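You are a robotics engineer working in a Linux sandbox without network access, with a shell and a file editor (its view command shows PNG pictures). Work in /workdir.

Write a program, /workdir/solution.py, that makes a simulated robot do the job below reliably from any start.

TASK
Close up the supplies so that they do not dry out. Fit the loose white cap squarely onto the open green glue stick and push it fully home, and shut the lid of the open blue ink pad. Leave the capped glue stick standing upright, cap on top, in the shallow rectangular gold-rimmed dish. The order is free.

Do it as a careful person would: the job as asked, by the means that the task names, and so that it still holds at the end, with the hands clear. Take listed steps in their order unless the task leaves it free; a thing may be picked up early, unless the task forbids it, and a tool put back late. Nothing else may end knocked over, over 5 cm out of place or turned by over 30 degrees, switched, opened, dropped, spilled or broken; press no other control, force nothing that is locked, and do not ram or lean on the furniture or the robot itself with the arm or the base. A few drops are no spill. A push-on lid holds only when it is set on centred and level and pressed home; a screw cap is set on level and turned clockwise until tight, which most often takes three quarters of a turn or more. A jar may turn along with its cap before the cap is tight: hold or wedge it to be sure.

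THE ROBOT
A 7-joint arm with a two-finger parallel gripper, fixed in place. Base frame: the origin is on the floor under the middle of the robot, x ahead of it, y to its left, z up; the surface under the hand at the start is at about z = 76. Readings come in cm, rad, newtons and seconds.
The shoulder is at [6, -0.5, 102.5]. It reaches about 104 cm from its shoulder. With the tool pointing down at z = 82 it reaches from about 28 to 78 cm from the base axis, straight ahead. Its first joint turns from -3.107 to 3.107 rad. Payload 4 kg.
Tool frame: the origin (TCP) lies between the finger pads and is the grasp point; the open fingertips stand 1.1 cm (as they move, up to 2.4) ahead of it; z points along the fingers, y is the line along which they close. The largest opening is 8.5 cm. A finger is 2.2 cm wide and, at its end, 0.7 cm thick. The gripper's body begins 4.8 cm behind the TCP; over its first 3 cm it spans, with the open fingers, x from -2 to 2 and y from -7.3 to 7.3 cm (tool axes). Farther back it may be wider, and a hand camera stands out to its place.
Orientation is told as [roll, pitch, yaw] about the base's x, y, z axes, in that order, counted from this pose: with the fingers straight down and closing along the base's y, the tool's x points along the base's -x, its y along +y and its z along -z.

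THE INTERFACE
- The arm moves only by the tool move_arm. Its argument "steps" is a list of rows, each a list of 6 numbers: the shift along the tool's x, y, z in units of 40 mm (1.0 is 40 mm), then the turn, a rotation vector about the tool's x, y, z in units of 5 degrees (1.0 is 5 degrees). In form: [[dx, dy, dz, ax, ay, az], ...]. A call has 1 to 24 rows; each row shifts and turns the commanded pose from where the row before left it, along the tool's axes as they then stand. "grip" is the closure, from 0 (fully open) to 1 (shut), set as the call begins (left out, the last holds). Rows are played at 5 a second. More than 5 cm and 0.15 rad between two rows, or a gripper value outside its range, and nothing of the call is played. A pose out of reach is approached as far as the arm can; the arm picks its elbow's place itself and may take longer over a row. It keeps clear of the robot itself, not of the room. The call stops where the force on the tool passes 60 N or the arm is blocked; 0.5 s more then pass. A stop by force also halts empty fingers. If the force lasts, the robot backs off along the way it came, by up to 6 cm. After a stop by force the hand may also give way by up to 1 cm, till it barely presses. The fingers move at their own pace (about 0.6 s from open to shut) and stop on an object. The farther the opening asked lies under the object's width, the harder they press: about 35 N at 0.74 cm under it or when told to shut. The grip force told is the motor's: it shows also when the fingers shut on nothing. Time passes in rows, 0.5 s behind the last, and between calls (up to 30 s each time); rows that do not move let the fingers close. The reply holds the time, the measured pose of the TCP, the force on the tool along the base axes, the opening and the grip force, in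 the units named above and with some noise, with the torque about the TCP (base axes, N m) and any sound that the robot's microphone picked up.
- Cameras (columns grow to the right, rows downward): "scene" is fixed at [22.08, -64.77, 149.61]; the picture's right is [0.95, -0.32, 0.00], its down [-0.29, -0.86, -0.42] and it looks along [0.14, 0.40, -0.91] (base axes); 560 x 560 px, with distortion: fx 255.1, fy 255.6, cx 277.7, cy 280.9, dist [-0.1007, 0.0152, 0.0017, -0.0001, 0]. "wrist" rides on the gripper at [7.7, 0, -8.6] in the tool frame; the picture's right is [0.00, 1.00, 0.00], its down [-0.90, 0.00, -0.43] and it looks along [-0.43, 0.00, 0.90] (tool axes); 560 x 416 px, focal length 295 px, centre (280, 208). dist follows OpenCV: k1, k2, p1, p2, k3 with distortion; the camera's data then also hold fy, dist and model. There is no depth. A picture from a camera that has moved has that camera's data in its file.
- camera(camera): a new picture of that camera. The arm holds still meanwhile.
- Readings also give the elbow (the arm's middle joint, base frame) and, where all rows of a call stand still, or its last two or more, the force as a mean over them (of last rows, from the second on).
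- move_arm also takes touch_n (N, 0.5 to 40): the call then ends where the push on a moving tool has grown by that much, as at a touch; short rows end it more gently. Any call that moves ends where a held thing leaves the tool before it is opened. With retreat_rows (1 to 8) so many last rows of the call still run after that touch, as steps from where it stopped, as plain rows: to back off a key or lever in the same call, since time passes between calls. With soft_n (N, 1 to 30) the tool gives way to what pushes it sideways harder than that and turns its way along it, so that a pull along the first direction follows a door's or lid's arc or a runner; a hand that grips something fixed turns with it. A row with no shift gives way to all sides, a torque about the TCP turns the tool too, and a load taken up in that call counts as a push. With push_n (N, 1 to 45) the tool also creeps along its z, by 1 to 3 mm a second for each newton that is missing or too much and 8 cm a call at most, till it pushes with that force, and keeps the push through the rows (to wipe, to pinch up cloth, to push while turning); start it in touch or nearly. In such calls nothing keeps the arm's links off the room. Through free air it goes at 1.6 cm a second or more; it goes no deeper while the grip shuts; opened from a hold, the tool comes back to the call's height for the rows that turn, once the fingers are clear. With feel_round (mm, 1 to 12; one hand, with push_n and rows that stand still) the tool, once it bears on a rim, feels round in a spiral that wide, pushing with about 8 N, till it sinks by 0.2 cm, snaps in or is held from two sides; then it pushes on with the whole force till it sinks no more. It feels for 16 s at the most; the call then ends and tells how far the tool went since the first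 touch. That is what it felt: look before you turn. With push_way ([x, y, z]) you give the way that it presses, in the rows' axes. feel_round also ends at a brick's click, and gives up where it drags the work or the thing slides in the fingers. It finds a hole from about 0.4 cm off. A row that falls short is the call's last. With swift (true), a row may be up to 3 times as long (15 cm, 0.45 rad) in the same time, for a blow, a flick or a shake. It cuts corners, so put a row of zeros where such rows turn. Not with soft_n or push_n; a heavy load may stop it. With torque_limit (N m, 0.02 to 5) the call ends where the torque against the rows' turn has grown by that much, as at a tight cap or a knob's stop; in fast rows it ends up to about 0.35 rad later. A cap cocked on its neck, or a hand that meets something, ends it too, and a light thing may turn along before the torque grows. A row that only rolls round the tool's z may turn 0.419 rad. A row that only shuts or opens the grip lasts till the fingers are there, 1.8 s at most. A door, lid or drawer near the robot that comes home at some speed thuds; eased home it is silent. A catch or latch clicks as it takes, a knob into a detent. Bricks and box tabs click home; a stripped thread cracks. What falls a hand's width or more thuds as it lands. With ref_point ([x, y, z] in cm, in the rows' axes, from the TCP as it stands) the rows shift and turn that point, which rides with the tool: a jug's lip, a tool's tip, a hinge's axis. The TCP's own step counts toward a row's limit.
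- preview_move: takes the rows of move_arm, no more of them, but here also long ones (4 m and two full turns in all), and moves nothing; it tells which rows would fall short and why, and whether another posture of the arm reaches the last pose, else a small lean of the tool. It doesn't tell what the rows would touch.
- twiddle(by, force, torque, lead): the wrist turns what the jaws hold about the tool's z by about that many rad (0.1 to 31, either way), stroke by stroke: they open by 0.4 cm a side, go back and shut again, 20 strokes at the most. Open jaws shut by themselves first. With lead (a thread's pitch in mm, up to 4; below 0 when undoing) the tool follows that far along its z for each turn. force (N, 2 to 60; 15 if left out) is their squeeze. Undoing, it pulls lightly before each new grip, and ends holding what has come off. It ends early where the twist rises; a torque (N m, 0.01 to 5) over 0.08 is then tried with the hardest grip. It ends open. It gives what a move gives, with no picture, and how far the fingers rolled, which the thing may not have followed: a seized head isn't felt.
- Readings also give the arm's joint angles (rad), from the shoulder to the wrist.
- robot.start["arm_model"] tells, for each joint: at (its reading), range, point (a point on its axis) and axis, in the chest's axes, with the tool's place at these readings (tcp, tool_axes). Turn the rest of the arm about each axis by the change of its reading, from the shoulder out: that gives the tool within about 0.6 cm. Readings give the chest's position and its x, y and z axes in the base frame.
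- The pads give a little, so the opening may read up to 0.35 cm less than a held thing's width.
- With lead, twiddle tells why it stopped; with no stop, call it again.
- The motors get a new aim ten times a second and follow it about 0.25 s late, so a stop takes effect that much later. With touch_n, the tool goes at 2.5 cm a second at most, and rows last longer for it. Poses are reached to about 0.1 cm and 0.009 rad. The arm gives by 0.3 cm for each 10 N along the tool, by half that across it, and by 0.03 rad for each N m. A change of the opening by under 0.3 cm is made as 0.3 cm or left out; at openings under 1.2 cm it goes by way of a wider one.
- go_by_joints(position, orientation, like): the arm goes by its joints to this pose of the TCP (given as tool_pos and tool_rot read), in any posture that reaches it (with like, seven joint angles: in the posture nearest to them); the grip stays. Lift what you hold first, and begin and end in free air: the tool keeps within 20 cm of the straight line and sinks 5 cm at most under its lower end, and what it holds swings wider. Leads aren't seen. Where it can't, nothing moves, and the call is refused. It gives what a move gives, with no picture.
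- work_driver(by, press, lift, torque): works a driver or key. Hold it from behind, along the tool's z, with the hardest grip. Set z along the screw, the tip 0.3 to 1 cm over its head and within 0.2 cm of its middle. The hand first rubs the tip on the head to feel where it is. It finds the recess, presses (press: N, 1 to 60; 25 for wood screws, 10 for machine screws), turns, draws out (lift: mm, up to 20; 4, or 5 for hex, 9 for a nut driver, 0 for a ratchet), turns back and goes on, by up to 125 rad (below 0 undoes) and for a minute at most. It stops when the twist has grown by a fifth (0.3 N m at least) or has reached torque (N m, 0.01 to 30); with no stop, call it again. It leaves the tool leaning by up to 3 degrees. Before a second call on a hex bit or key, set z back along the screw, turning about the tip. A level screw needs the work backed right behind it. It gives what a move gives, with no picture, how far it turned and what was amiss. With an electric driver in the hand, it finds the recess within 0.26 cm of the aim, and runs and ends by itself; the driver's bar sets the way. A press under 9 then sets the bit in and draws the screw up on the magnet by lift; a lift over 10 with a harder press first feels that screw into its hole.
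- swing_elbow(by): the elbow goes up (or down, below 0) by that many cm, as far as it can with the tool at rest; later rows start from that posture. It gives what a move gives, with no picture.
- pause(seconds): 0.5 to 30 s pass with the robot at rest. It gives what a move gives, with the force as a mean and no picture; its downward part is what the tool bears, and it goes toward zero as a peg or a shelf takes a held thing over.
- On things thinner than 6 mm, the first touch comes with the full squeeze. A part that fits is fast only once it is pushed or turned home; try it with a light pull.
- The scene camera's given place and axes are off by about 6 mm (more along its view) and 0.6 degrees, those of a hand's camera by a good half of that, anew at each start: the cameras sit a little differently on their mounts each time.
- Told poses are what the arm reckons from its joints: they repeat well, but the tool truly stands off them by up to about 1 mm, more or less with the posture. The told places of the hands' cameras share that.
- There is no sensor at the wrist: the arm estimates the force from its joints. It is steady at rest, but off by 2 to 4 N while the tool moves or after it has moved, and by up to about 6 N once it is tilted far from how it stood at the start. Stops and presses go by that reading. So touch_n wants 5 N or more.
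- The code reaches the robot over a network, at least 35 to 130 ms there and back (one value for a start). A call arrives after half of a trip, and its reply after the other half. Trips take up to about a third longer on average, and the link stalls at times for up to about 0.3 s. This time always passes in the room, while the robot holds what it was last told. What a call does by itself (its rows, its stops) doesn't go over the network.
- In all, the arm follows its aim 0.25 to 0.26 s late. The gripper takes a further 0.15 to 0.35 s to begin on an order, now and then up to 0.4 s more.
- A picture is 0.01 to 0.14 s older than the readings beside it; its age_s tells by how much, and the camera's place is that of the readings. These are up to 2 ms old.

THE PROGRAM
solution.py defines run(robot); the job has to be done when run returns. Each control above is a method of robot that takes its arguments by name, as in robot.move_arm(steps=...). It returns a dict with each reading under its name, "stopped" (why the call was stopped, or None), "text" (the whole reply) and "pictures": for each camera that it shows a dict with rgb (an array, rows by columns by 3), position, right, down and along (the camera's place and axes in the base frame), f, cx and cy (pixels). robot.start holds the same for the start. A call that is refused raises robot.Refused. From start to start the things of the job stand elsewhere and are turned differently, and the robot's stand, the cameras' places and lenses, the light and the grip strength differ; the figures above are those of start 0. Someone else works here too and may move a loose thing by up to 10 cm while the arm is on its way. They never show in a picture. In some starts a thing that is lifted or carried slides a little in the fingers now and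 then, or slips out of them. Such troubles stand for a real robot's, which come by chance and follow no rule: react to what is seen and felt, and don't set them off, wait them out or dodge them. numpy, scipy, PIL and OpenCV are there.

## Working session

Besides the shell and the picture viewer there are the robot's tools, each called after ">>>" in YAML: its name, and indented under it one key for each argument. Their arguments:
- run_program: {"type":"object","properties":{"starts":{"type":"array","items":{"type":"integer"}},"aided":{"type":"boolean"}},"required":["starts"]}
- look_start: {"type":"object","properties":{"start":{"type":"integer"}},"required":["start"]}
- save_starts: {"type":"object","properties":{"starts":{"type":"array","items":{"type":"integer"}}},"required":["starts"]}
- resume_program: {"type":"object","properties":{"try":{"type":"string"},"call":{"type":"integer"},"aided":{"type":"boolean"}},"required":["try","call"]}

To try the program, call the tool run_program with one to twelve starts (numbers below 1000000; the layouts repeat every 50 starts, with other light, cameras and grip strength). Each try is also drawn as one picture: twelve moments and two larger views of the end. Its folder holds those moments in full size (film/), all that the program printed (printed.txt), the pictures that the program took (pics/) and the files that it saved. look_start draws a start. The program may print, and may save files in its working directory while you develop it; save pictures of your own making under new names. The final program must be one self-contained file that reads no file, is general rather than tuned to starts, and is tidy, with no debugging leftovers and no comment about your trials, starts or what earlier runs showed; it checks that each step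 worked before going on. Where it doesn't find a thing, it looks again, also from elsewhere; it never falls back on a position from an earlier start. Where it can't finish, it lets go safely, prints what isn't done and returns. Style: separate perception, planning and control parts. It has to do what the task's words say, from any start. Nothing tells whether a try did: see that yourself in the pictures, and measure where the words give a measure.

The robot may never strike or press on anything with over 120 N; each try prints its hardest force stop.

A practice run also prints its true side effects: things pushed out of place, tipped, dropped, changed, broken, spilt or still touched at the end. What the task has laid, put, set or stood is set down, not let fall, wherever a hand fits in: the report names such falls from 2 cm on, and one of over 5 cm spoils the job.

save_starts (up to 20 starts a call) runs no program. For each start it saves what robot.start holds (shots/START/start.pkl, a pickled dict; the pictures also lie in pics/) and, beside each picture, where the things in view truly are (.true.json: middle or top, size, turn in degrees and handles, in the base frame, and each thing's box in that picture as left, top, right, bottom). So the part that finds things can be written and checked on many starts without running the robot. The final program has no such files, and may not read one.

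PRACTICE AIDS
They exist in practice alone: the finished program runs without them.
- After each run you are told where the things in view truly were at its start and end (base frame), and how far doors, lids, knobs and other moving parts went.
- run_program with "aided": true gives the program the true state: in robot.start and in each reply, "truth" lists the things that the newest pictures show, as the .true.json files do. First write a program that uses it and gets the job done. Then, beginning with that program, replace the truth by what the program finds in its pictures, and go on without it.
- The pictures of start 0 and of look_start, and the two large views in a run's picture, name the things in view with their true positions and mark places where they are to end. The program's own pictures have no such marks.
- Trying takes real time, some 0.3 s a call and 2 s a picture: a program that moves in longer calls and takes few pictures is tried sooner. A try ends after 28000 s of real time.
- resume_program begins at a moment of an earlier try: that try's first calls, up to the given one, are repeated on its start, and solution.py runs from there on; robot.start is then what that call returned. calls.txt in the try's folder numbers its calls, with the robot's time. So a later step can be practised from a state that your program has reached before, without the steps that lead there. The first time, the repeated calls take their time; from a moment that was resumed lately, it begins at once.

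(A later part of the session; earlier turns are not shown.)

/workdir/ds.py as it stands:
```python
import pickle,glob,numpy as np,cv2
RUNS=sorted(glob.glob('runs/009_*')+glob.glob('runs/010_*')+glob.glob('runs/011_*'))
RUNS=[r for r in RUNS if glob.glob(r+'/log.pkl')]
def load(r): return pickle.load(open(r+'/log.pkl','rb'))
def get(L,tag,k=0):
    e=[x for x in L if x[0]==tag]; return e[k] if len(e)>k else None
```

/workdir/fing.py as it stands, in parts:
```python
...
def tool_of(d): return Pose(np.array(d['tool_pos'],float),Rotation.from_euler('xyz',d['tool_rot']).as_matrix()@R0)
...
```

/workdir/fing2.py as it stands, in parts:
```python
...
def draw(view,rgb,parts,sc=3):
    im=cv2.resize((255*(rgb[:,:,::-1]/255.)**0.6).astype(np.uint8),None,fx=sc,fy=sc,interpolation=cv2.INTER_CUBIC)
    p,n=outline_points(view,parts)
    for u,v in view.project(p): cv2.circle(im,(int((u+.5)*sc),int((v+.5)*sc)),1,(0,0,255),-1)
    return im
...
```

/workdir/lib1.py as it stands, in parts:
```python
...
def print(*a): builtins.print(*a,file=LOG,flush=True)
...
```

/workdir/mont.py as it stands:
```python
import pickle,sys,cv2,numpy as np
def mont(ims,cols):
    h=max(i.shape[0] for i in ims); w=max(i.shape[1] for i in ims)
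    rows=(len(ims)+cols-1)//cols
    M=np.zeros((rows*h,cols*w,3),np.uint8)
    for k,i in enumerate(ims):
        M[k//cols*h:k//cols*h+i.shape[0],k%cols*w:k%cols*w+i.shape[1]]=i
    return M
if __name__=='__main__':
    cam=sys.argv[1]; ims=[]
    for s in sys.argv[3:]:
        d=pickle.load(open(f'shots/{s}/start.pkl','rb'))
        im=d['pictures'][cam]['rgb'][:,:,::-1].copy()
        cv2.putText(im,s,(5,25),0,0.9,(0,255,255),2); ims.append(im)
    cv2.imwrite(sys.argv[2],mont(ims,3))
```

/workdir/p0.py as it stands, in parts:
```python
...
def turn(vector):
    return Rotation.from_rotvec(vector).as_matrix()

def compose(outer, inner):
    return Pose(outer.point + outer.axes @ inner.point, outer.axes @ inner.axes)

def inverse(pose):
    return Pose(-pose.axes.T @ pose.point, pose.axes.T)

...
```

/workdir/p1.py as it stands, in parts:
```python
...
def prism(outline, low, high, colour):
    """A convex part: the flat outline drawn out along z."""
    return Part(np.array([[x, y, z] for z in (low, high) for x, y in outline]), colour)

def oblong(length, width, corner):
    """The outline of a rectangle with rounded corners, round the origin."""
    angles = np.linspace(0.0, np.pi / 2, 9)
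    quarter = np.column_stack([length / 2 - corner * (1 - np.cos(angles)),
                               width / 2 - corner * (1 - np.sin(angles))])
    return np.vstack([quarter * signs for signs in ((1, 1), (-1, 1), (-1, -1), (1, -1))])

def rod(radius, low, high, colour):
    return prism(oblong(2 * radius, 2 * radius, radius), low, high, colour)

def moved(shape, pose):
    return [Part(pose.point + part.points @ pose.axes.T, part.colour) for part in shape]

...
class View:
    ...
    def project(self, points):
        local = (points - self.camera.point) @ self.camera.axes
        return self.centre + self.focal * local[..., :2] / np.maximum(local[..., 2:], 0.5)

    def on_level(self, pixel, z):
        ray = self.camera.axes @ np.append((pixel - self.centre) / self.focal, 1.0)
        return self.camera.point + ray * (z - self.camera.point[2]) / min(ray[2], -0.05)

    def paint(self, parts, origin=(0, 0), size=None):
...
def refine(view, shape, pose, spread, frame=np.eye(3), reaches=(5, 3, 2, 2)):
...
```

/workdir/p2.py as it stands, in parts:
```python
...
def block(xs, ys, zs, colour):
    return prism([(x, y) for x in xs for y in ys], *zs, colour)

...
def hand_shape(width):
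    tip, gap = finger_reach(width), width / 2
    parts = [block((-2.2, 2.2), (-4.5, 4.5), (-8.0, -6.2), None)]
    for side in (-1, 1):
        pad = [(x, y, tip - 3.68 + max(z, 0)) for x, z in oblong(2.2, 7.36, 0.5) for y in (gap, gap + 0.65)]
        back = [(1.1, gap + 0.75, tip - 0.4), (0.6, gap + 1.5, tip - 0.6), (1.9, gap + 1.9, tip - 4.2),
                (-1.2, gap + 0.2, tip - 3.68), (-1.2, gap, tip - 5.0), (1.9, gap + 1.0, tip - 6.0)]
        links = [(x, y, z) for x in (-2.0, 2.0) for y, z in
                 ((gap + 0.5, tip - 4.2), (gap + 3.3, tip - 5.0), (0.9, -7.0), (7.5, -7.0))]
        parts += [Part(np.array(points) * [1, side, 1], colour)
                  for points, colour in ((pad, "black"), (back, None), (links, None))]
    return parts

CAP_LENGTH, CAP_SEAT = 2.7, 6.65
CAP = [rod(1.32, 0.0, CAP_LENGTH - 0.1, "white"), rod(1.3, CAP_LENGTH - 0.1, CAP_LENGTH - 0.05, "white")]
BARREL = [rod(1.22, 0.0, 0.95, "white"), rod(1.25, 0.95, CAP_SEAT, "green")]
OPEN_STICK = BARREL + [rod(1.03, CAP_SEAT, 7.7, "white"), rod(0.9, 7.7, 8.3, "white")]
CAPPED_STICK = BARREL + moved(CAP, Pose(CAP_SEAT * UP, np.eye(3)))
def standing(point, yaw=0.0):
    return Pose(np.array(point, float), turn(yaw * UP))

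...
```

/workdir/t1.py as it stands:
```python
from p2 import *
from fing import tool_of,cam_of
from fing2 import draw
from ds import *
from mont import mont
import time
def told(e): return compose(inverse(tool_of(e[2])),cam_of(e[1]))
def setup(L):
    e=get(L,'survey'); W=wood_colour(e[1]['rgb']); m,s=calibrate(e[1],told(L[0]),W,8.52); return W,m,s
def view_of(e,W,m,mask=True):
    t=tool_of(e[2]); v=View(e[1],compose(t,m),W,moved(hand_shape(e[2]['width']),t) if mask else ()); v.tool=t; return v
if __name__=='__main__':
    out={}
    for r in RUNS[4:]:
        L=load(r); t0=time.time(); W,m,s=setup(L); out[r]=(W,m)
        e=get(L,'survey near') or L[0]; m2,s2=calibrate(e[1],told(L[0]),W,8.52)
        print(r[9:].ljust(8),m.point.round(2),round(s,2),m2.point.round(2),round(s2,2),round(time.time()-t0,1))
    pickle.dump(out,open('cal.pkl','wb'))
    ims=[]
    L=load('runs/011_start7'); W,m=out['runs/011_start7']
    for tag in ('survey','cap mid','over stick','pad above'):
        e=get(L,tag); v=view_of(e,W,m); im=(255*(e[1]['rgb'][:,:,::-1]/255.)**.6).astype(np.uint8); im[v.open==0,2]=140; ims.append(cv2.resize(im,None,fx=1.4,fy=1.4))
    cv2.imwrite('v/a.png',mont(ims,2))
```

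View /workdir/v/a.png

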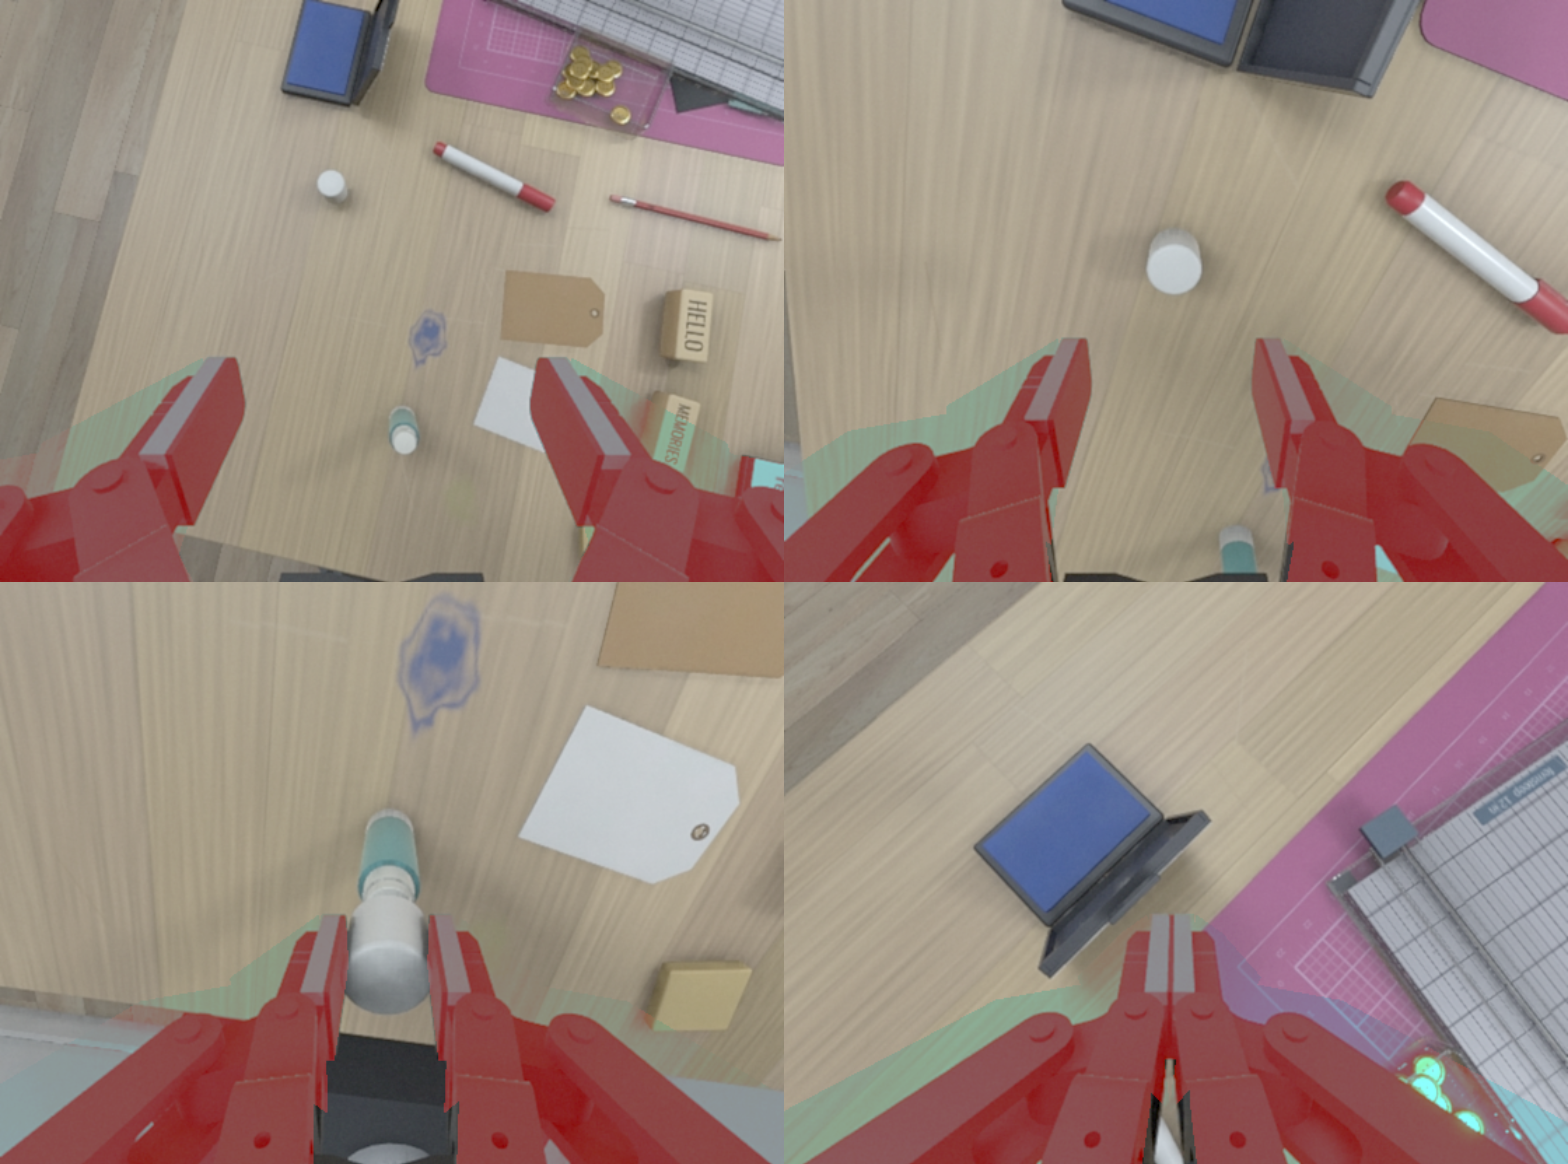

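```bash
cd /workdir; sed -i 's/(-8.0, -6.2), None/(-8.0, -5.4), None/' p2.py; cat > t2.py <<'E'
from t1 import *
import collections
CAL=pickle.load(open('cal.pkl','rb')); rng=np.random.default_rng(0)
res=collections.defaultdict(list); ims=[]
def crop(v,rgb,parts,pt,sc=4,h=50):
    im=draw(v,rgb,parts,sc); u,w=(v.project(pt)*sc).astype(int); im=cv2.copyMakeBorder(im,h*sc,h*sc,h*sc,h*sc,0); return im[w:w+2*h*sc,u:u+2*h*sc]
if __name__=='__main__':
  for r,(W,m) in CAL.items():
    L=load(r); T0=get(L,'survey')[3]; c0=np.array(T0['glue stick cap']['centre']); g0=np.array(T0['glue stick']['centre']); c0[2]=g0[2]=76
    for tag in ('survey','cap high','cap mid','cap low','cap at','over stick','rim','stick far','stick near'):
        e=get(L,tag)
        if e is None or (e[2]['width']<2): continue
        v=view_of(e,W,m); jobs=[]
        if tag in('survey','cap high','cap mid','cap low','cap at'): jobs.append(('cap',CAP,c0,[]))
        if tag in('survey',): jobs.append(('stick',OPEN_STICK,g0,[]))
        if tag in('over stick','rim'):
            off=np.array([0,0,2.9]); held=Pose(off,np.diag([1.,-1,-1]))
            vv=view_of(e,W,m,False)
            p,s=refine(vv,CAP,compose(vv.tool,held),[.3,.1,.3,0,.05,0],vv.tool.axes)
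            h=compose(inverse(vv.tool),p); gr=get(L,'cap at'); tr=(c0-tool_of(gr[2]).point)@tool_of(gr[2]).axes
            res[tag,'held'].append([*(h.point-[tr[0],0,tr[2]]),np.degrees(h.axes[0,2]),s])
            if tag=='rim' and len(ims)<12: ims.append(crop(vv,e[1]['rgb'],moved(CAP,p),p.point+[0,0,1.3],3,66))
            t=v.tool; v=View(e[1],compose(t,m),W,moved(hand_shape(e[2]['width']),t)+moved(CAP,p)); v.tool=t
            jobs.append(('stick',OPEN_STICK,g0,[]))
        if tag in('stick far','stick near'): g=np.array(e[3]['glue stick']['centre']); g[2]=76; jobs.append(('capped',CAPPED_STICK,g,[]))
        for n,sh,pt,_ in jobs:
            d=np.linalg.norm(pt-v.camera.point)
            p,s=refine(v,sh,standing(pt+[*rng.normal(0,d/295*1.0,2),0]),[1,1,0,0,0,0])
            u=v.tool.axes[:,1]; x=np.cross(UP,u); x*=np.sign(x@v.tool.axes[:,0])
            res[tag,n].append([(p.point-pt)@x,(p.point-pt)@u,0,0,s])
            if r in('runs/010_start1','runs/011_start8') and (tag,n) in(('cap mid','cap'),('rim','stick'),('stick near','capped'),('survey','stick')): ims.append(crop(v,e[1]['rgb'],moved(sh,p),p.point+[0,0,3],3,66))
  np.set_printoptions(suppress=True,precision=2)
  for k,a in res.items(): a=np.array(a); print(str(k).ljust(26),len(a),'mean',a.mean(0),'sd',a.std(0),'max',abs(a-a.mean(0)).max(0)[:4],'minsup',a[:,4].min().round(2))
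  cv2.imwrite('v/a.png',mont(ims[:16],4))
E
python t2.py
```

```text
('survey', 'cap')          16 mean [-0.    0.01  0.    0.    0.88] sd [0.13 0.08 0.   0.   0.02] max [0.27 0.16 0.   0.  ] minsup 0.82
('survey', 'stick')        16 mean [0.07 0.01 0.   0.   0.71] sd [0.1  0.1  0.   0.   0.04] max [0.17 0.27 0.   0.  ] minsup 0.63
('cap high', 'cap')        16 mean [-0.    0.03  0.    0.    0.96] sd [0.08 0.05 0.   0.   0.05] max [0.16 0.1  0.   0.  ] minsup 0.87
('cap mid', 'cap')         16 mean [-0.    0.02  0.    0.    0.89] sd [0.05 0.04 0.   0.   0.07] max [0.1  0.11 0.   0.  ] minsup 0.78
('cap low', 'cap')         16 mean [0.02 0.03 0.   0.   0.7 ] sd [0.04 0.03 0.   0.   0.02] max [0.1  0.06 0.   0.  ] minsup 0.66
('cap at', 'cap')          16 mean [0.03 0.03 0.   0.   0.59] sd [0.04 0.03 0.   0.   0.06] max [0.08 0.06 0.   0.  ] minsup 0.42
('over stick', 'held')     15 mean [-0.24 -0.01  0.35  0.35  0.6 ] sd [0.05 0.01 0.06 1.21 0.05] max [0.12 0.02 0.14 4.18] minsup 0.5
('over stick', 'stick')    15 mean [-0.04  0.02  0.    0.    0.83] sd [0.04 0.03 0.   0.   0.08] max [0.11 0.07 0.   0.  ] minsup 0.64
('rim', 'held')            15 mean [-0.24 -0.01  0.35  0.3   0.6 ] sd [0.05 0.01 0.06 1.25 0.06] max [0.11 0.02 0.16 4.46] minsup 0.51
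('rim', 'stick')           15 mean [-0.03  0.02  0.    0.    0.89] sd [0.04 0.03 0.   0.   0.1 ] max [0.08 0.07 0.   0.  ] minsup 0.58
('stick far', 'capped')    15 mean [0.01 0.02 0.   0.   0.68] sd [0.05 0.06 0.   0.   0.03] max [0.12 0.12 0.   0.  ] minsup 0.63
('stick near', 'capped')   15 mean [0.   0.01 0.   0.   0.61] sd [0.05 0.04 0.   0.   0.05] max [0.14 0.09 0.   0.  ] minsup 0.53
```

View /workdir/v/a.png

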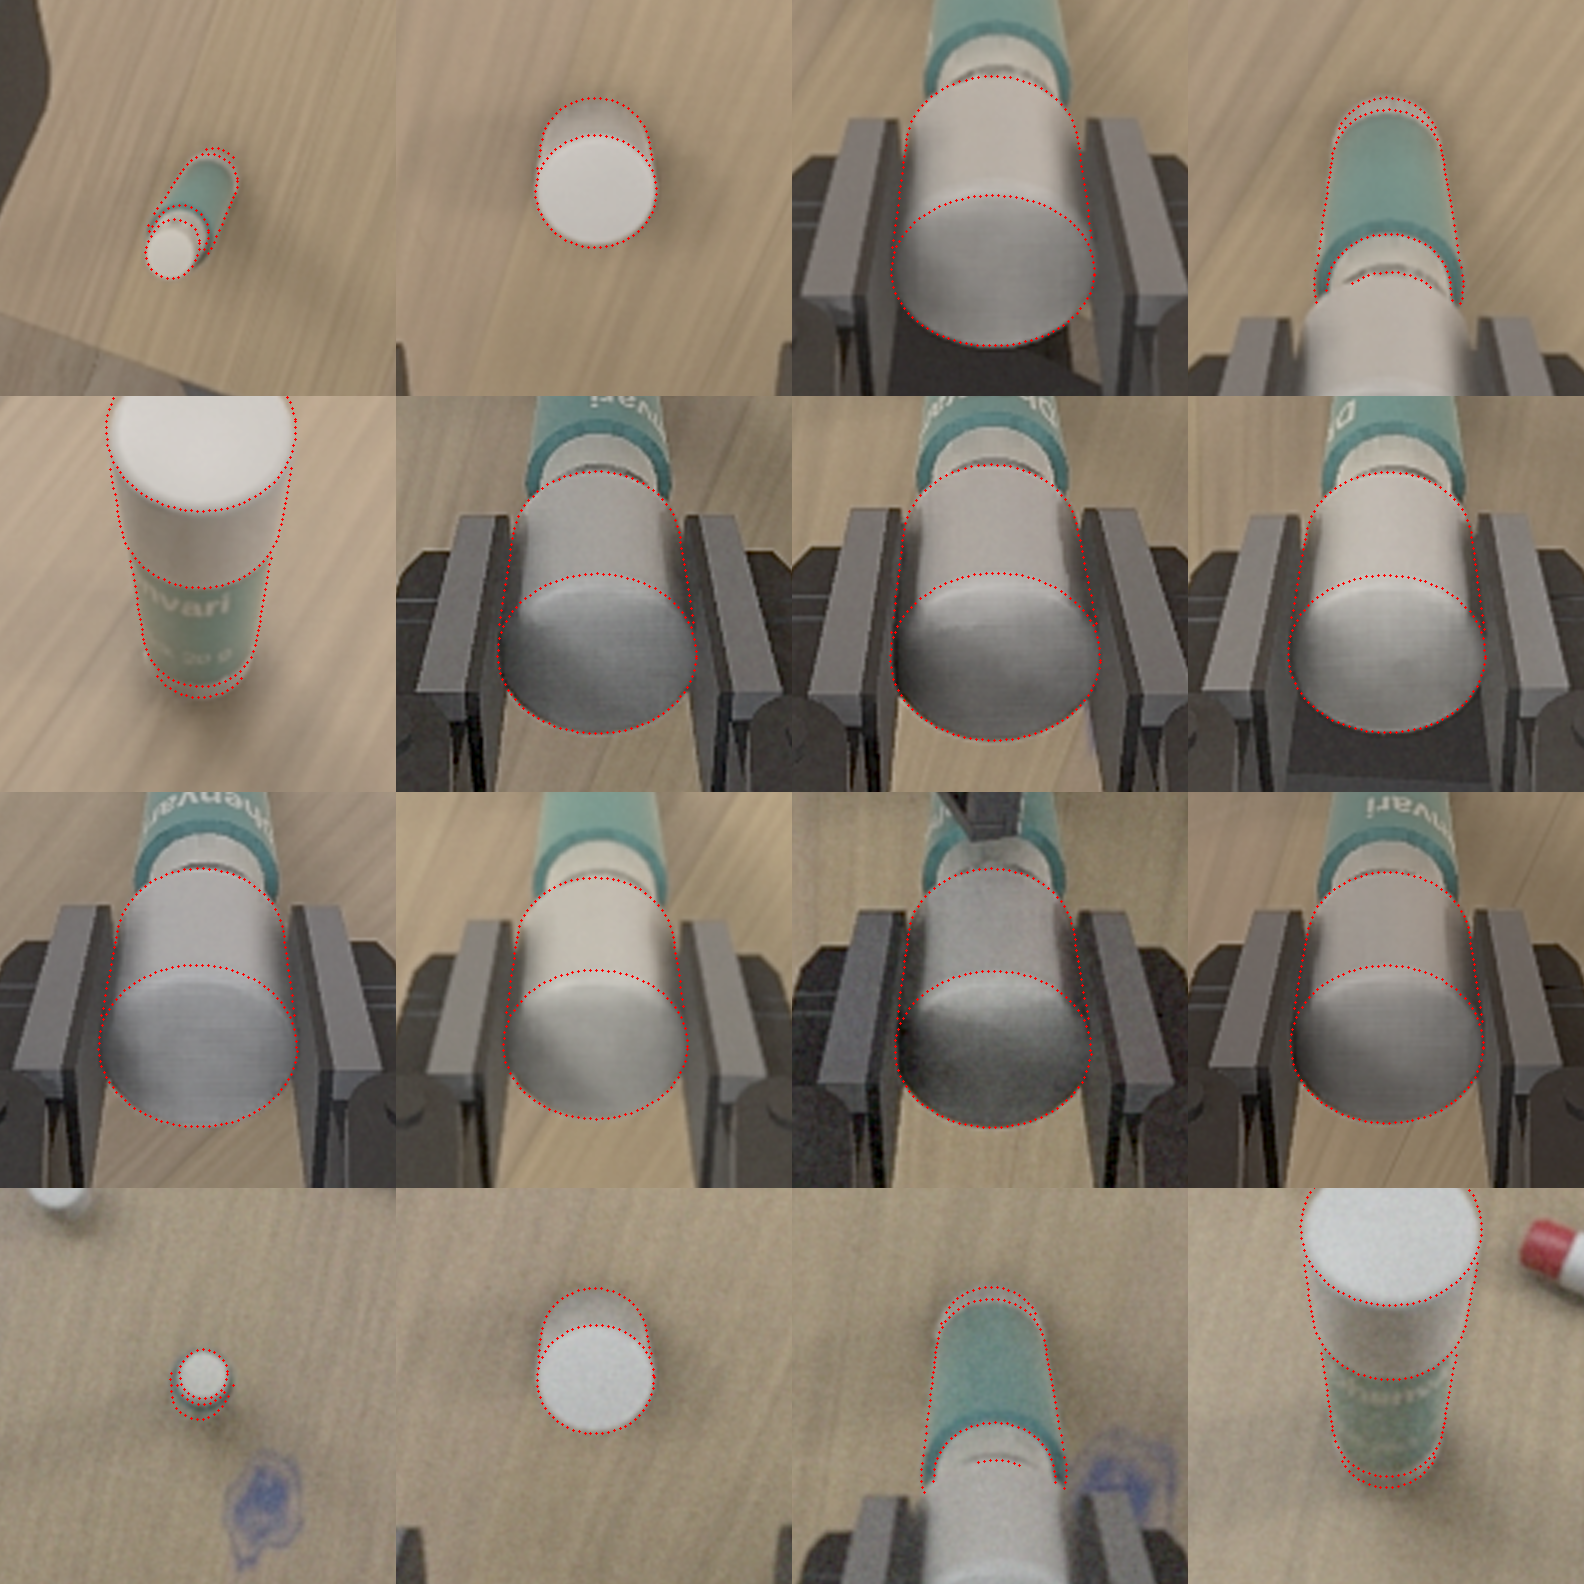

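```bash
cd /workdir; cat > t3.py <<'E'
from t2 import *
np.set_printoptions(suppress=True,precision=2)
D=[]
for r,(W,m) in CAL.items():
    L=load(r); T0=get(L,'survey')[3]; c0=np.array(T0['glue stick cap']['centre']); c0[2]=76
    gr=get(L,'cap at'); tr=(c0-tool_of(gr[2]).point)@tool_of(gr[2]).axes
    e=get(L,'cap up')
    if e[2]['width']>2: D.append((view_of(e,W,m,False),tr,view_of(get(L,'cap low'),W,m),c0))
def cap(r,l,rt,inner):
    top=[rod(inner,2.62,2.66,'white')] if inner else []
    return [Part(np.vstack([rod(r,0,l,'w').points,rod(rt,l,2.7,'w').points]),'white')]+top
for r,l,rt,inner in ((1.32,2.5,1.15,1.2),(1.32,2.5,1.15,0),(1.3,2.5,1.15,0),(1.3,2.5,1.1,0),(1.28,2.5,1.1,0),(1.3,2.4,1.05,0),(1.3,2.5,1.1,1.2),(1.3,2.5,1.1,1.25),(1.3,2.5,1.1,1.15)):
    C=cap(r,l,rt,inner); o=[]
    for vv,tr,v,c0 in D:
        held=Pose(np.array([0,0,2.9]),np.diag([1.,-1,-1]))
        p,s=refine(vv,C,compose(vv.tool,held),[.3,.1,.3,0,.05,0],vv.tool.axes); h=compose(inverse(vv.tool),p)
        q,s2=refine(v,C,standing(c0),[1,1,1,0,0,0])
        o.append([*(h.point-[tr[0],0,tr[2]]),np.degrees(h.axes[0,2]),s,(q.point-c0)@v.tool.axes[:,0],q.point[2]-76,s2])
    print(r,l,rt,inner,np.mean(o,0),np.std(o,0))
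E
python t3.py
```

```text
1.32 2.5 1.15 1.2 [-0.09 -0.    0.03  3.16  0.61 -0.08 -0.15  0.71] [0.06 0.01 0.08 2.05 0.04 0.06 0.04 0.02]
1.32 2.5 1.15 0 [-0.14 -0.    0.19 -0.97  0.65 -0.14 -0.24  0.98] [0.05 0.01 0.06 0.9  0.04 0.05 0.03 0.01]
1.3 2.5 1.15 0 [-0.08 -0.01  0.12 -0.88  0.66 -0.04 -0.09  0.98] [0.05 0.01 0.06 1.09 0.04 0.05 0.03 0.01]
1.3 2.5 1.1 0 [-0.05 -0.    0.06 -0.73  0.65 -0.04 -0.08  0.98] [0.05 0.01 0.06 1.05 0.04 0.05 0.03 0.01]
1.28 2.5 1.1 0 [ 0.02 -0.01 -0.01 -1.01  0.66  0.05  0.07  0.98] [0.05 0.01 0.06 1.06 0.04 0.05 0.03 0.01]
1.3 2.4 1.05 0 [ 0.03 -0.   -0.07 -1.5   0.65  0.02  0.09  0.98] [0.05 0.01 0.06 1.11 0.04 0.05 0.03 0.01]
1.3 2.5 1.1 1.2 [-0.04 -0.   -0.01  2.81  0.63  0.02 -0.01  0.73] [0.06 0.   0.08 2.03 0.04 0.05 0.04 0.02]
1.3 2.5 1.1 1.25 [-0.13 -0.01  0.16  1.8   0.68 -0.   -0.11  0.92] [0.05 0.01 0.05 1.2  0.03 0.05 0.03 0.02]
1.3 2.5 1.1 1.15 [ 0.02  0.01 -0.13  2.99  0.58  0.01  0.04  0.72] [0.06 0.01 0.13 2.85 0.05 0.05 0.04 0.03]
```

```bash
cd /workdir; python - <<'E'
s=open('p2.py').read()
s=s.replace('''CAP = [rod(1.32, 0.0, CAP_LENGTH - 0.1, "white"), rod(1.3, CAP_LENGTH - 0.1, CAP_LENGTH - 0.05, "white")]''','''CAP = [Part(np.vstack([rod(1.29, 0.0, 2.48, None).points, rod(1.09, 2.48, CAP_LENGTH, None).points]), "white")]''')
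s+='''
HINGE = np.array([0.0, -3.8, 1.0])
LID_OPEN = np.radians(110)

def pad_shape(angle):
    lid = block((-5.2, 5.2), (0.1, 7.6), (0.0, 0.85), "black")
    return [block((-5.2, 5.2), (-3.7, 3.7), (0.0, 1.0), "black"), block((-4.7, 4.7), (-3.2, 3.2), (1.3, 1.4), "blue")
            ] + moved([lid], Pose(HINGE, turn([angle, 0, 0])))
SHUT_PAD = [block((-5.2, 5.2), (-3.7, 3.8), (0.0, 1.85), "black"), block((-4.5, 4.5), (-3.0, 3.0), (1.85, 1.86), "white")]
DISH = [prism(oblong(15.8, 11.2, 2.0), 1.9, 2.0, "white")]
'''
open('p2.py','w').write(s)
E
cat > t4.py <<'E'
from t2 import *
def padpose(t):
    L=t['blue ink pad lid']; ax=np.array(L['axis']); ax/=np.linalg.norm(ax); c=np.array(L['pivot'])+3.8*np.cross(UP,ax); c[2]=76
    return standing(c,np.arctan2(ax[1],ax[0]))
def dishpose(t):
    D=t['gold-rimmed dish']; return standing([*D['centre'][:2],76],np.radians(D['yaw']))
if __name__=='__main__':
  ims=[]
  for r in ('runs/011_start7','runs/011_start9'):
    L=load(r); W,m=CAL[r]
    for tag,sh,f in (('pad',pad_shape(LID_OPEN),padpose),('pad above',pad_shape(LID_OPEN),padpose),('end',SHUT_PAD,padpose),('dish look',DISH,dishpose)):
        e=get(L,tag); v=view_of(e,W,m); p,s=refine(v,sh,f(e[3]),[.5,.5,0,0,0,.05]); print(tag,(p.point-f(e[3]).point).round(2),round(s,2))
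        ims.append(crop(v,e[1]['rgb'],moved(sh,p),p.point+[0,0,2],3,92))
  cv2.imwrite('v/a.png',mont(ims,3))
E
python t4.py
```

```text
pad [ 0.07 -0.17  0.  ] 0.51
pad above [ 0.08 -0.09  0.  ] 0.46
end [0.07 0.12 0.  ] 0.35
dish look [0.11 0.02 0.  ] 0.88
pad [ 0.02 -0.    0.  ] 0.6
pad above [0.13 0.08 0.  ] 0.61
end [-0.02  0.05  0.  ] 0.35
dish look [-0.01 -0.05  0.  ] 0.66
```

View /workdir/v/a.png

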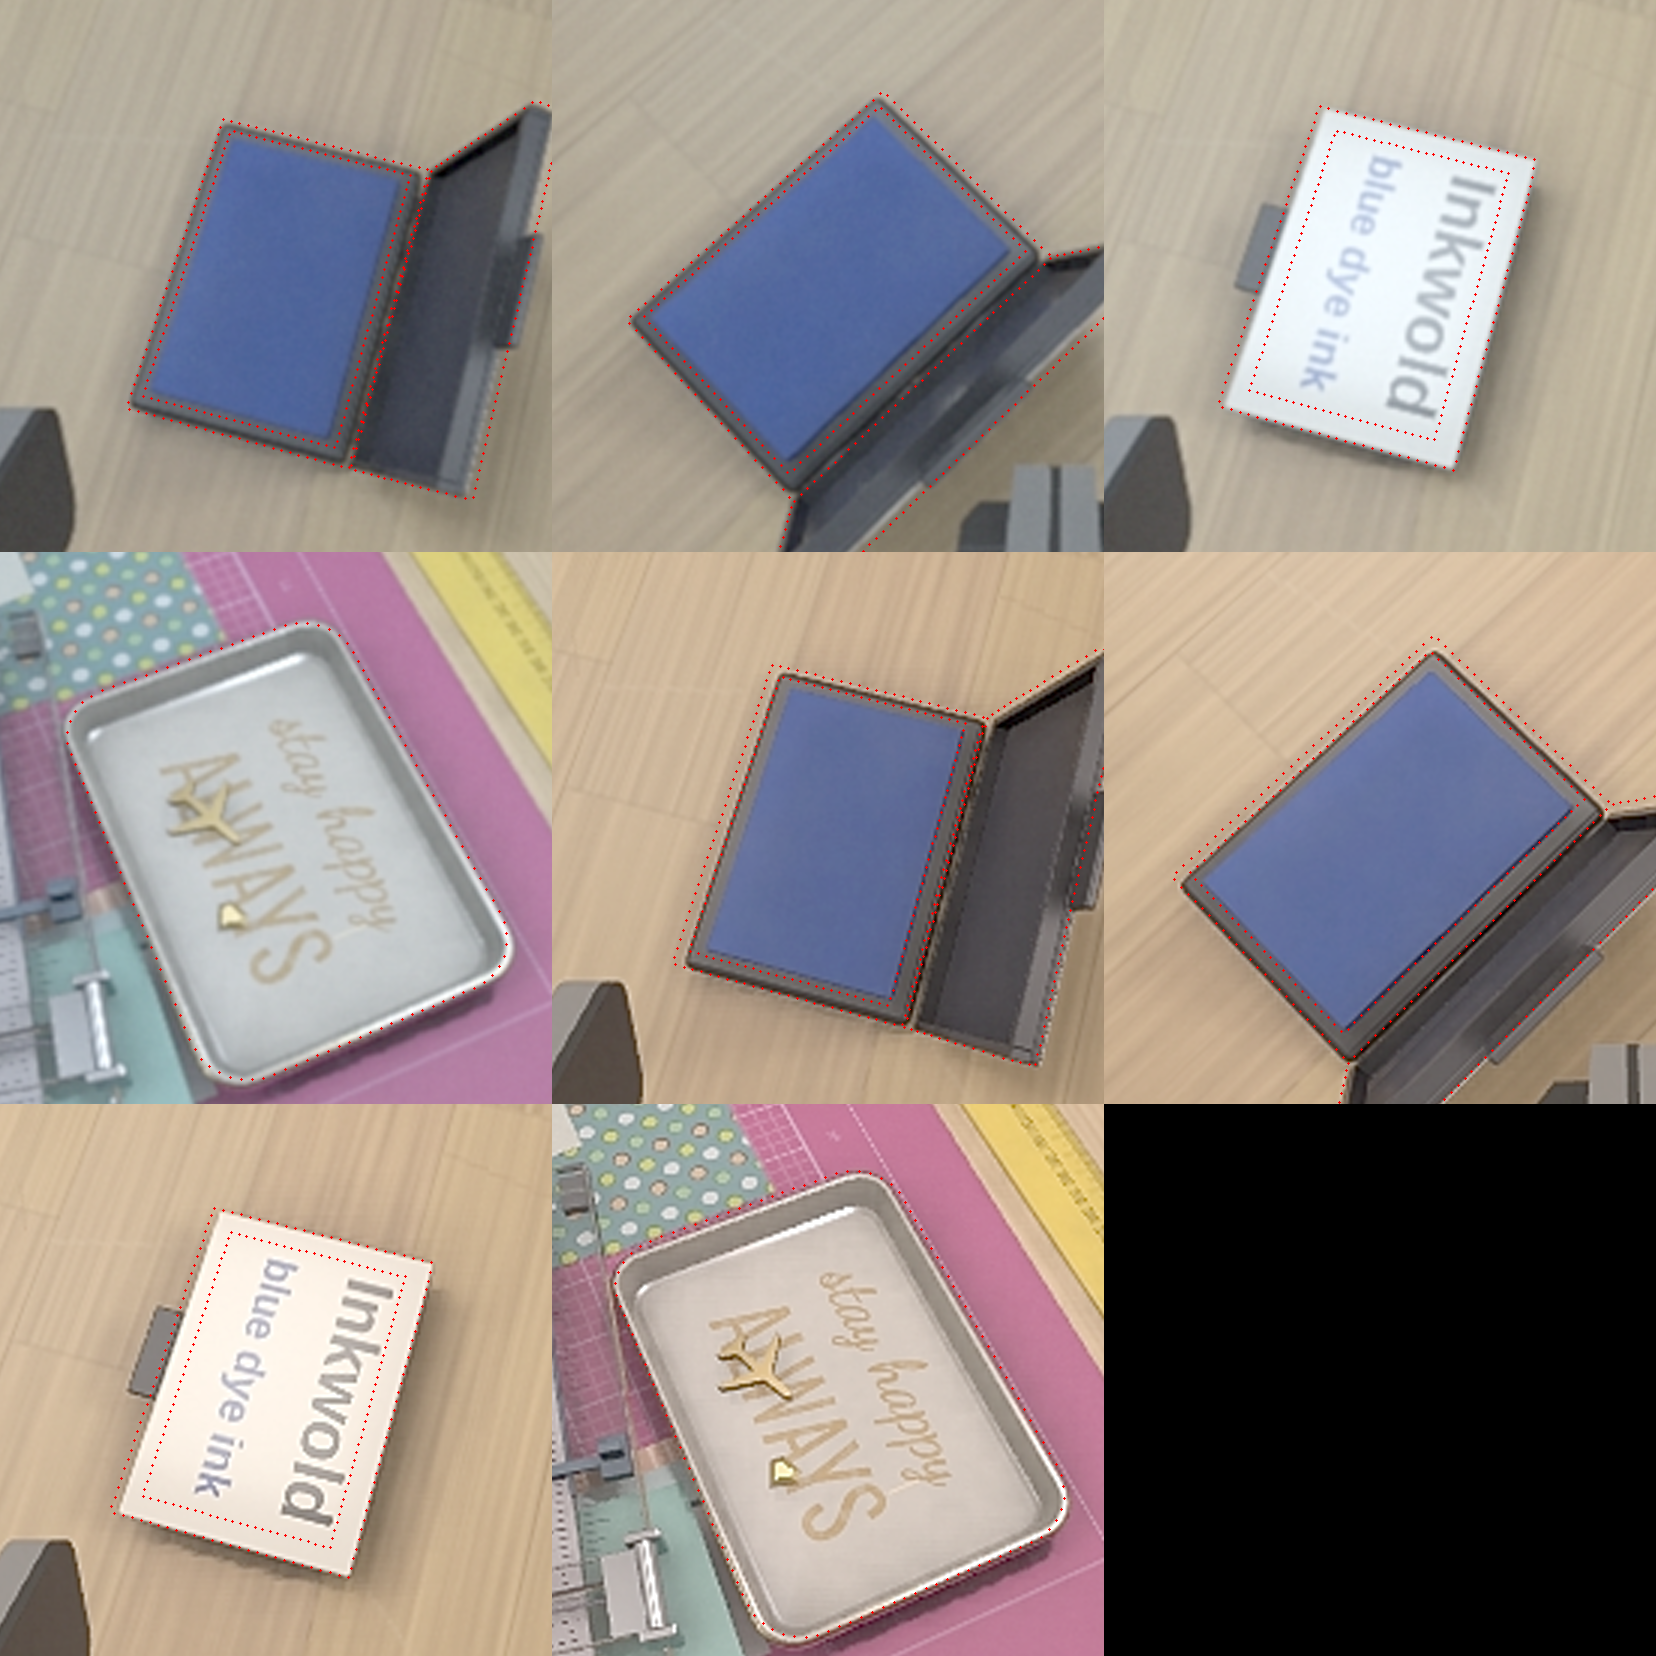

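```bash
cd /workdir; python - <<'E'
s=open('p2.py').read()
i=s.index('def pad_shape')
s=s[:i]+'''def pad_shape(angle):
    lid = block((-5.2, 5.2), (0.1, 7.5), (0.0, 0.85), "black")
    return [block((-5.0, 5.0), (-3.5, 3.5), (0.0, 1.0), "black"), block((-4.5, 4.5), (-3.0, 3.0), (1.2, 1.3), "blue")
            ] + moved([lid], Pose(HINGE, turn([angle, 0, 0])))
OPEN_PAD = pad_shape(LID_OPEN)
SHUT_PAD = [block((-5.15, 5.15), (-3.7, 3.7), (1.8, 1.85), "white")]
DISH = [prism(oblong(15.7, 11.1, 1.9), 1.9, 2.0, "white")]
'''
open('p2.py','w').write(s)
E
cat > p3.py <<'E'
from p2 import *
Model = collections.namedtuple("Model", "shape key rests")
Sighting = collections.namedtuple("Sighting", "pose score support")

def resting(count, lean=0.0, height=0.0, span=2 * np.pi):
    return [Pose(height * UP, turn(yaw * UP) @ turn([0, lean, 0])) for yaw in np.arange(count) * span / count]

def middle(shape, pose):
    points = np.vstack([part.points for part in shape])
    return pose.point + pose.axes @ (points.min(axis=0) + points.max(axis=0)) / 2

def slide(view, shape, key, pose, window):
    parts = moved(shape, pose)
    pixels = view.project(np.vstack([part.points for part in parts]))
    extent = np.ptp(pixels, axis=0)
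    if extent.max() > 400:
        return pose, 0.0
    rim = int(max(2, round(0.12 * extent.min())))
    origin = np.floor(pixels.min(axis=0)).astype(int) - rim - 1
    size = np.ceil(extent).astype(int) + 2 * rim + 3
    owner, _ = view.paint(parts, origin, size[::-1])
    scores = np.zeros((2 * window + 1,) * 2, np.float32)
    colours = {part.colour for part in parts}
    for colour in colours:
        inside = np.isin(owner, [i for i, part in enumerate(parts) if part.colour == colour]).astype(np.float32)
        kernel = inside / max(inside.sum(), 40)
        if colour == key:
            around = cv2.dilate(inside, cv2.getStructuringElement(cv2.MORPH_ELLIPSE, (2 * rim + 1,) * 2)) - inside
            kernel = 2 * (kernel - around / max(around.sum(), 40))
        shift = np.float32([[1, 0, window - origin[0]], [0, 1, window - origin[1]]])
        patch = cv2.warpAffine(view.colours[colour], shift, tuple(size + 2 * window))
        scores += cv2.matchTemplate(patch, kernel, cv2.TM_CCORR) / (len(colours) + 1)
    _, score, _, place = cv2.minMaxLoc(scores)
    centre = middle(shape, pose)
    found = view.on_level(view.project(centre) + place - window, centre[2])
    return Pose(pose.point + found - centre, pose.axes), score

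def search(view, model, floor=TABLE_Z, near=None, radius=0.0, least=0.25):
    tile = 32
    marked = cv2.blur(view.colours[model.key], (5, 5)) > 0.5
    height = floor + middle(model.shape, model.rests[0])[2]
    extent = np.ptp(np.vstack([part.points for part in model.shape]), axis=0).max()
    guesses = []
    for row in range(0, view.size[0], tile):
        for column in range(0, view.size[1], tile):
            rows, columns = np.nonzero(marked[row:row + tile, column:column + tile])
            if len(rows) < 8:
                continue
            spot = view.on_level(np.array([column + columns.mean(), row + rows.mean()]), height)
            if np.hypot(*spot[:2]) > 115 or near is not None and np.hypot(*(spot - near)[:2]) > radius + extent:
                continue
            tries = []
            for rest in model.rests:
                pose = Pose(rest.point + (spot - middle(model.shape, rest)) * [1, 1, 0] + floor * UP, rest.axes)
                tries.append(slide(view, model.shape, model.key, pose, tile // 2))
            guesses.append(max(tries, key=lambda found: found[1]))
    sightings = []
    for pose, score in sorted(guesses, key=lambda guess: -guess[1]):
        if score < least or len(sightings) >= 4:
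            break
        if all(np.linalg.norm(middle(model.shape, pose) - middle(model.shape, other.pose)) > extent / 2 for other in sightings):
            pose, _ = slide(view, model.shape, model.key, pose, 6)
            pose, support = refine(view, model.shape, pose, [1, 1, 0, 0, 0, 0.2 * (len(model.rests) > 1)], reaches=(6, 4, 3, 2, 2))
            sightings.append(Sighting(pose, slide(view, model.shape, model.key, pose, 1)[1], support))
    return sightings
E
cat > t5.py <<'E'
from t4 import *
from p3 import *
import sys
MODELS=dict(cap=Model(CAP,'white',resting(1)),stick=Model(OPEN_STICK,'green',resting(1)),capped=Model(CAPPED_STICK,'green',resting(1)),pad=Model(OPEN_PAD,'blue',resting(16)),dish=Model(DISH,'white',resting(10,span=np.pi)))
if __name__=='__main__':
  name=sys.argv[1]; tags=[t.replace('_',' ') for t in sys.argv[2:]]
  for r,(W,m) in CAL.items():
    L=load(r); line=r[9:].ljust(8)
    for tag in tags:
        e=get(L,tag)
        if e is None: continue
        t=e[3]; v=view_of(e,W,m); t0=time.time()
        tp={'cap':lambda:np.array(t['glue stick cap']['centre']),'stick':lambda:np.array(t['glue stick']['centre']),'capped':lambda:np.array(t['glue stick']['centre']),'pad':lambda:padpose(t).point,'dish':lambda:dishpose(t).point}[name]()
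        S=search(v,MODELS[name],76.6 if tag=='done' and name=='capped' else 76)
        tr=[s for s in S if np.hypot(*(s.pose.point-tp)[:2])<1.5]; fa=sorted([s for s in S if np.hypot(*(s.pose.point-tp)[:2])>=1.5],key=lambda s:-s.score*s.support)
        line+='|'+(' %.2f %.2f e%.1f'%(tr[0].score,tr[0].support,np.hypot(*(tr[0].pose.point-tp)[:2])) if tr else ' ---- ---- ----')+(' F %.2f %.2f'%(fa[0].score,fa[0].support) if fa else ' '*12)+' %.1fs'%(time.time()-t0)
    print(line)
E
python t5.py cap survey survey_dish cap_high dish_look; python t5.py stick survey survey_near cap_high dish_look;  python t5.py pad survey survey_near pad; python t5.py dish survey_dish dish_look carry above_dish done
```

```text
Traceback (most recent call last):
  File "/workdir/t5.py", line 14, in <module>
    S=search(v,MODELS[name],76.6 if tag=='done' and name=='capped' else 76)
  File "/workdir/p3.py", line 55, in search
    tries.append(slide(view, model.shape, model.key, pose, tile // 2))
                 ~~~~~^^^^^^^^^^^^^^^^^^^^^^^^^^^^^^^^^^^^^^^^^^^^^^^
  File "/workdir/p3.py", line 21, in slide
    owner, _ = view.paint(parts, origin, size[::-1])
               ~~~~~~~~~~^^^^^^^^^^^^^^^^^^^^^^^^^^^
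  File "/workdir/p1.py", line 62, in paint
    owner = np.full(size or self.size, -1, np.int16)
                    ^^^^^^^^^^^^^^^^^
ValueError: The truth value of an array with more than one element is ambiguous. Use a.any() or a.all()
Traceback (most recent call last):
  File "/workdir/t5.py", line 14, in <module>
    S=search(v,MODELS[name],76.6 if tag=='done' and name=='capped' else 76)
  File "/workdir/p3.py", line 55, in search
    tries.append(slide(view, model.shape, model.key, pose, tile // 2))
                 ~~~~~^^^^^^^^^^^^^^^^^^^^^^^^^^^^^^^^^^^^^^^^^^^^^^^
  File "/workdir/p3.py", line 21, in slide
    owner, _ = view.paint(parts, origin, size[::-1])
               ~~~~~~~~~~^^^^^^^^^^^^^^^^^^^^^^^^^^^
  File "/workdir/p1.py", line 62, in paint
    owner = np.full(size or self.size, -1, np.int16)
                    ^^^^^^^^^^^^^^^^^
ValueError: The truth value of an array with more than one element is ambiguous. Use a.any() or a.all()
Traceback (most recent call last):
  File "/workdir/t5.py", line 14, in <module>
    S=search(v,MODELS[name],76.6 if tag=='done' and name=='capped' else 76)
  File "/workdir/p3.py", line 55, in search
    tries.append(slide(view, model.shape, model.key, pose, tile // 2))
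                 ~~~~~^^^^^^^^^^^^^^^^^^^^^^^^^^^^^^^^^^^^^^^^^^^^^^^
  File "/workdir/p3.py", line 21, in slide
    owner, _ = view.paint(parts, origin, size[::-1])
               ~~~~~~~~~~^^^^^^^^^^^^^^^^^^^^^^^^^^^
  File "/workdir/p1.py", line 62, in paint
    owner = np.full(size or self.size, -1, np.int16)
                    ^^^^^^^^^^^^^^^^^
ValueError: The truth value of an array with more than one element is ambiguous. Use a.any() or a.all()
Traceback (most recent call last):
  File "/workdir/t5.py", line 14, in <module>
    S=search(v,MODELS[name],76.6 if tag=='done' and name=='capped' else 76)
  File "/workdir/p3.py", line 55, in search
    tries.append(slide(view, model.shape, model.key, pose, tile // 2))
                 ~~~~~^^^^^^^^^^^^^^^^^^^^^^^^^^^^^^^^^^^^^^^^^^^^^^^
  File "/workdir/p3.py", line 21, in slide
    owner, _ = view.paint(parts, origin, size[::-1])
               ~~~~~~~~~~^^^^^^^^^^^^^^^^^^^^^^^^^^^
  File "/workdir/p1.py", line 62, in paint
    owner = np.full(size or self.size, -1, np.int16)
                    ^^^^^^^^^^^^^^^^^
ValueError: The truth value of an array with more than one element is ambiguous. Use a.any() or a.all()
```

```bash
cd /workdir; sed -i 's/view.paint(parts, origin, size\[::-1\])/view.paint(parts, origin, tuple(size[::-1]))/' p3.py; export OMP_NUM_THREADS=1; (python t5.py cap survey survey_dish cap_high dish_look; python t5.py stick survey survey_near cap_high dish_look;  python t5.py pad survey survey_near pad) > o1.txt 2>&1 & python t5.py dish survey_dish dish_look carry above_dish done > o2.txt 2>&1; wait; cat o1.txt o2.txt
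```

```text
Still running in the background as job /tmp/bash_jobs.1000/80149883b0e5 (pid 2757).
```

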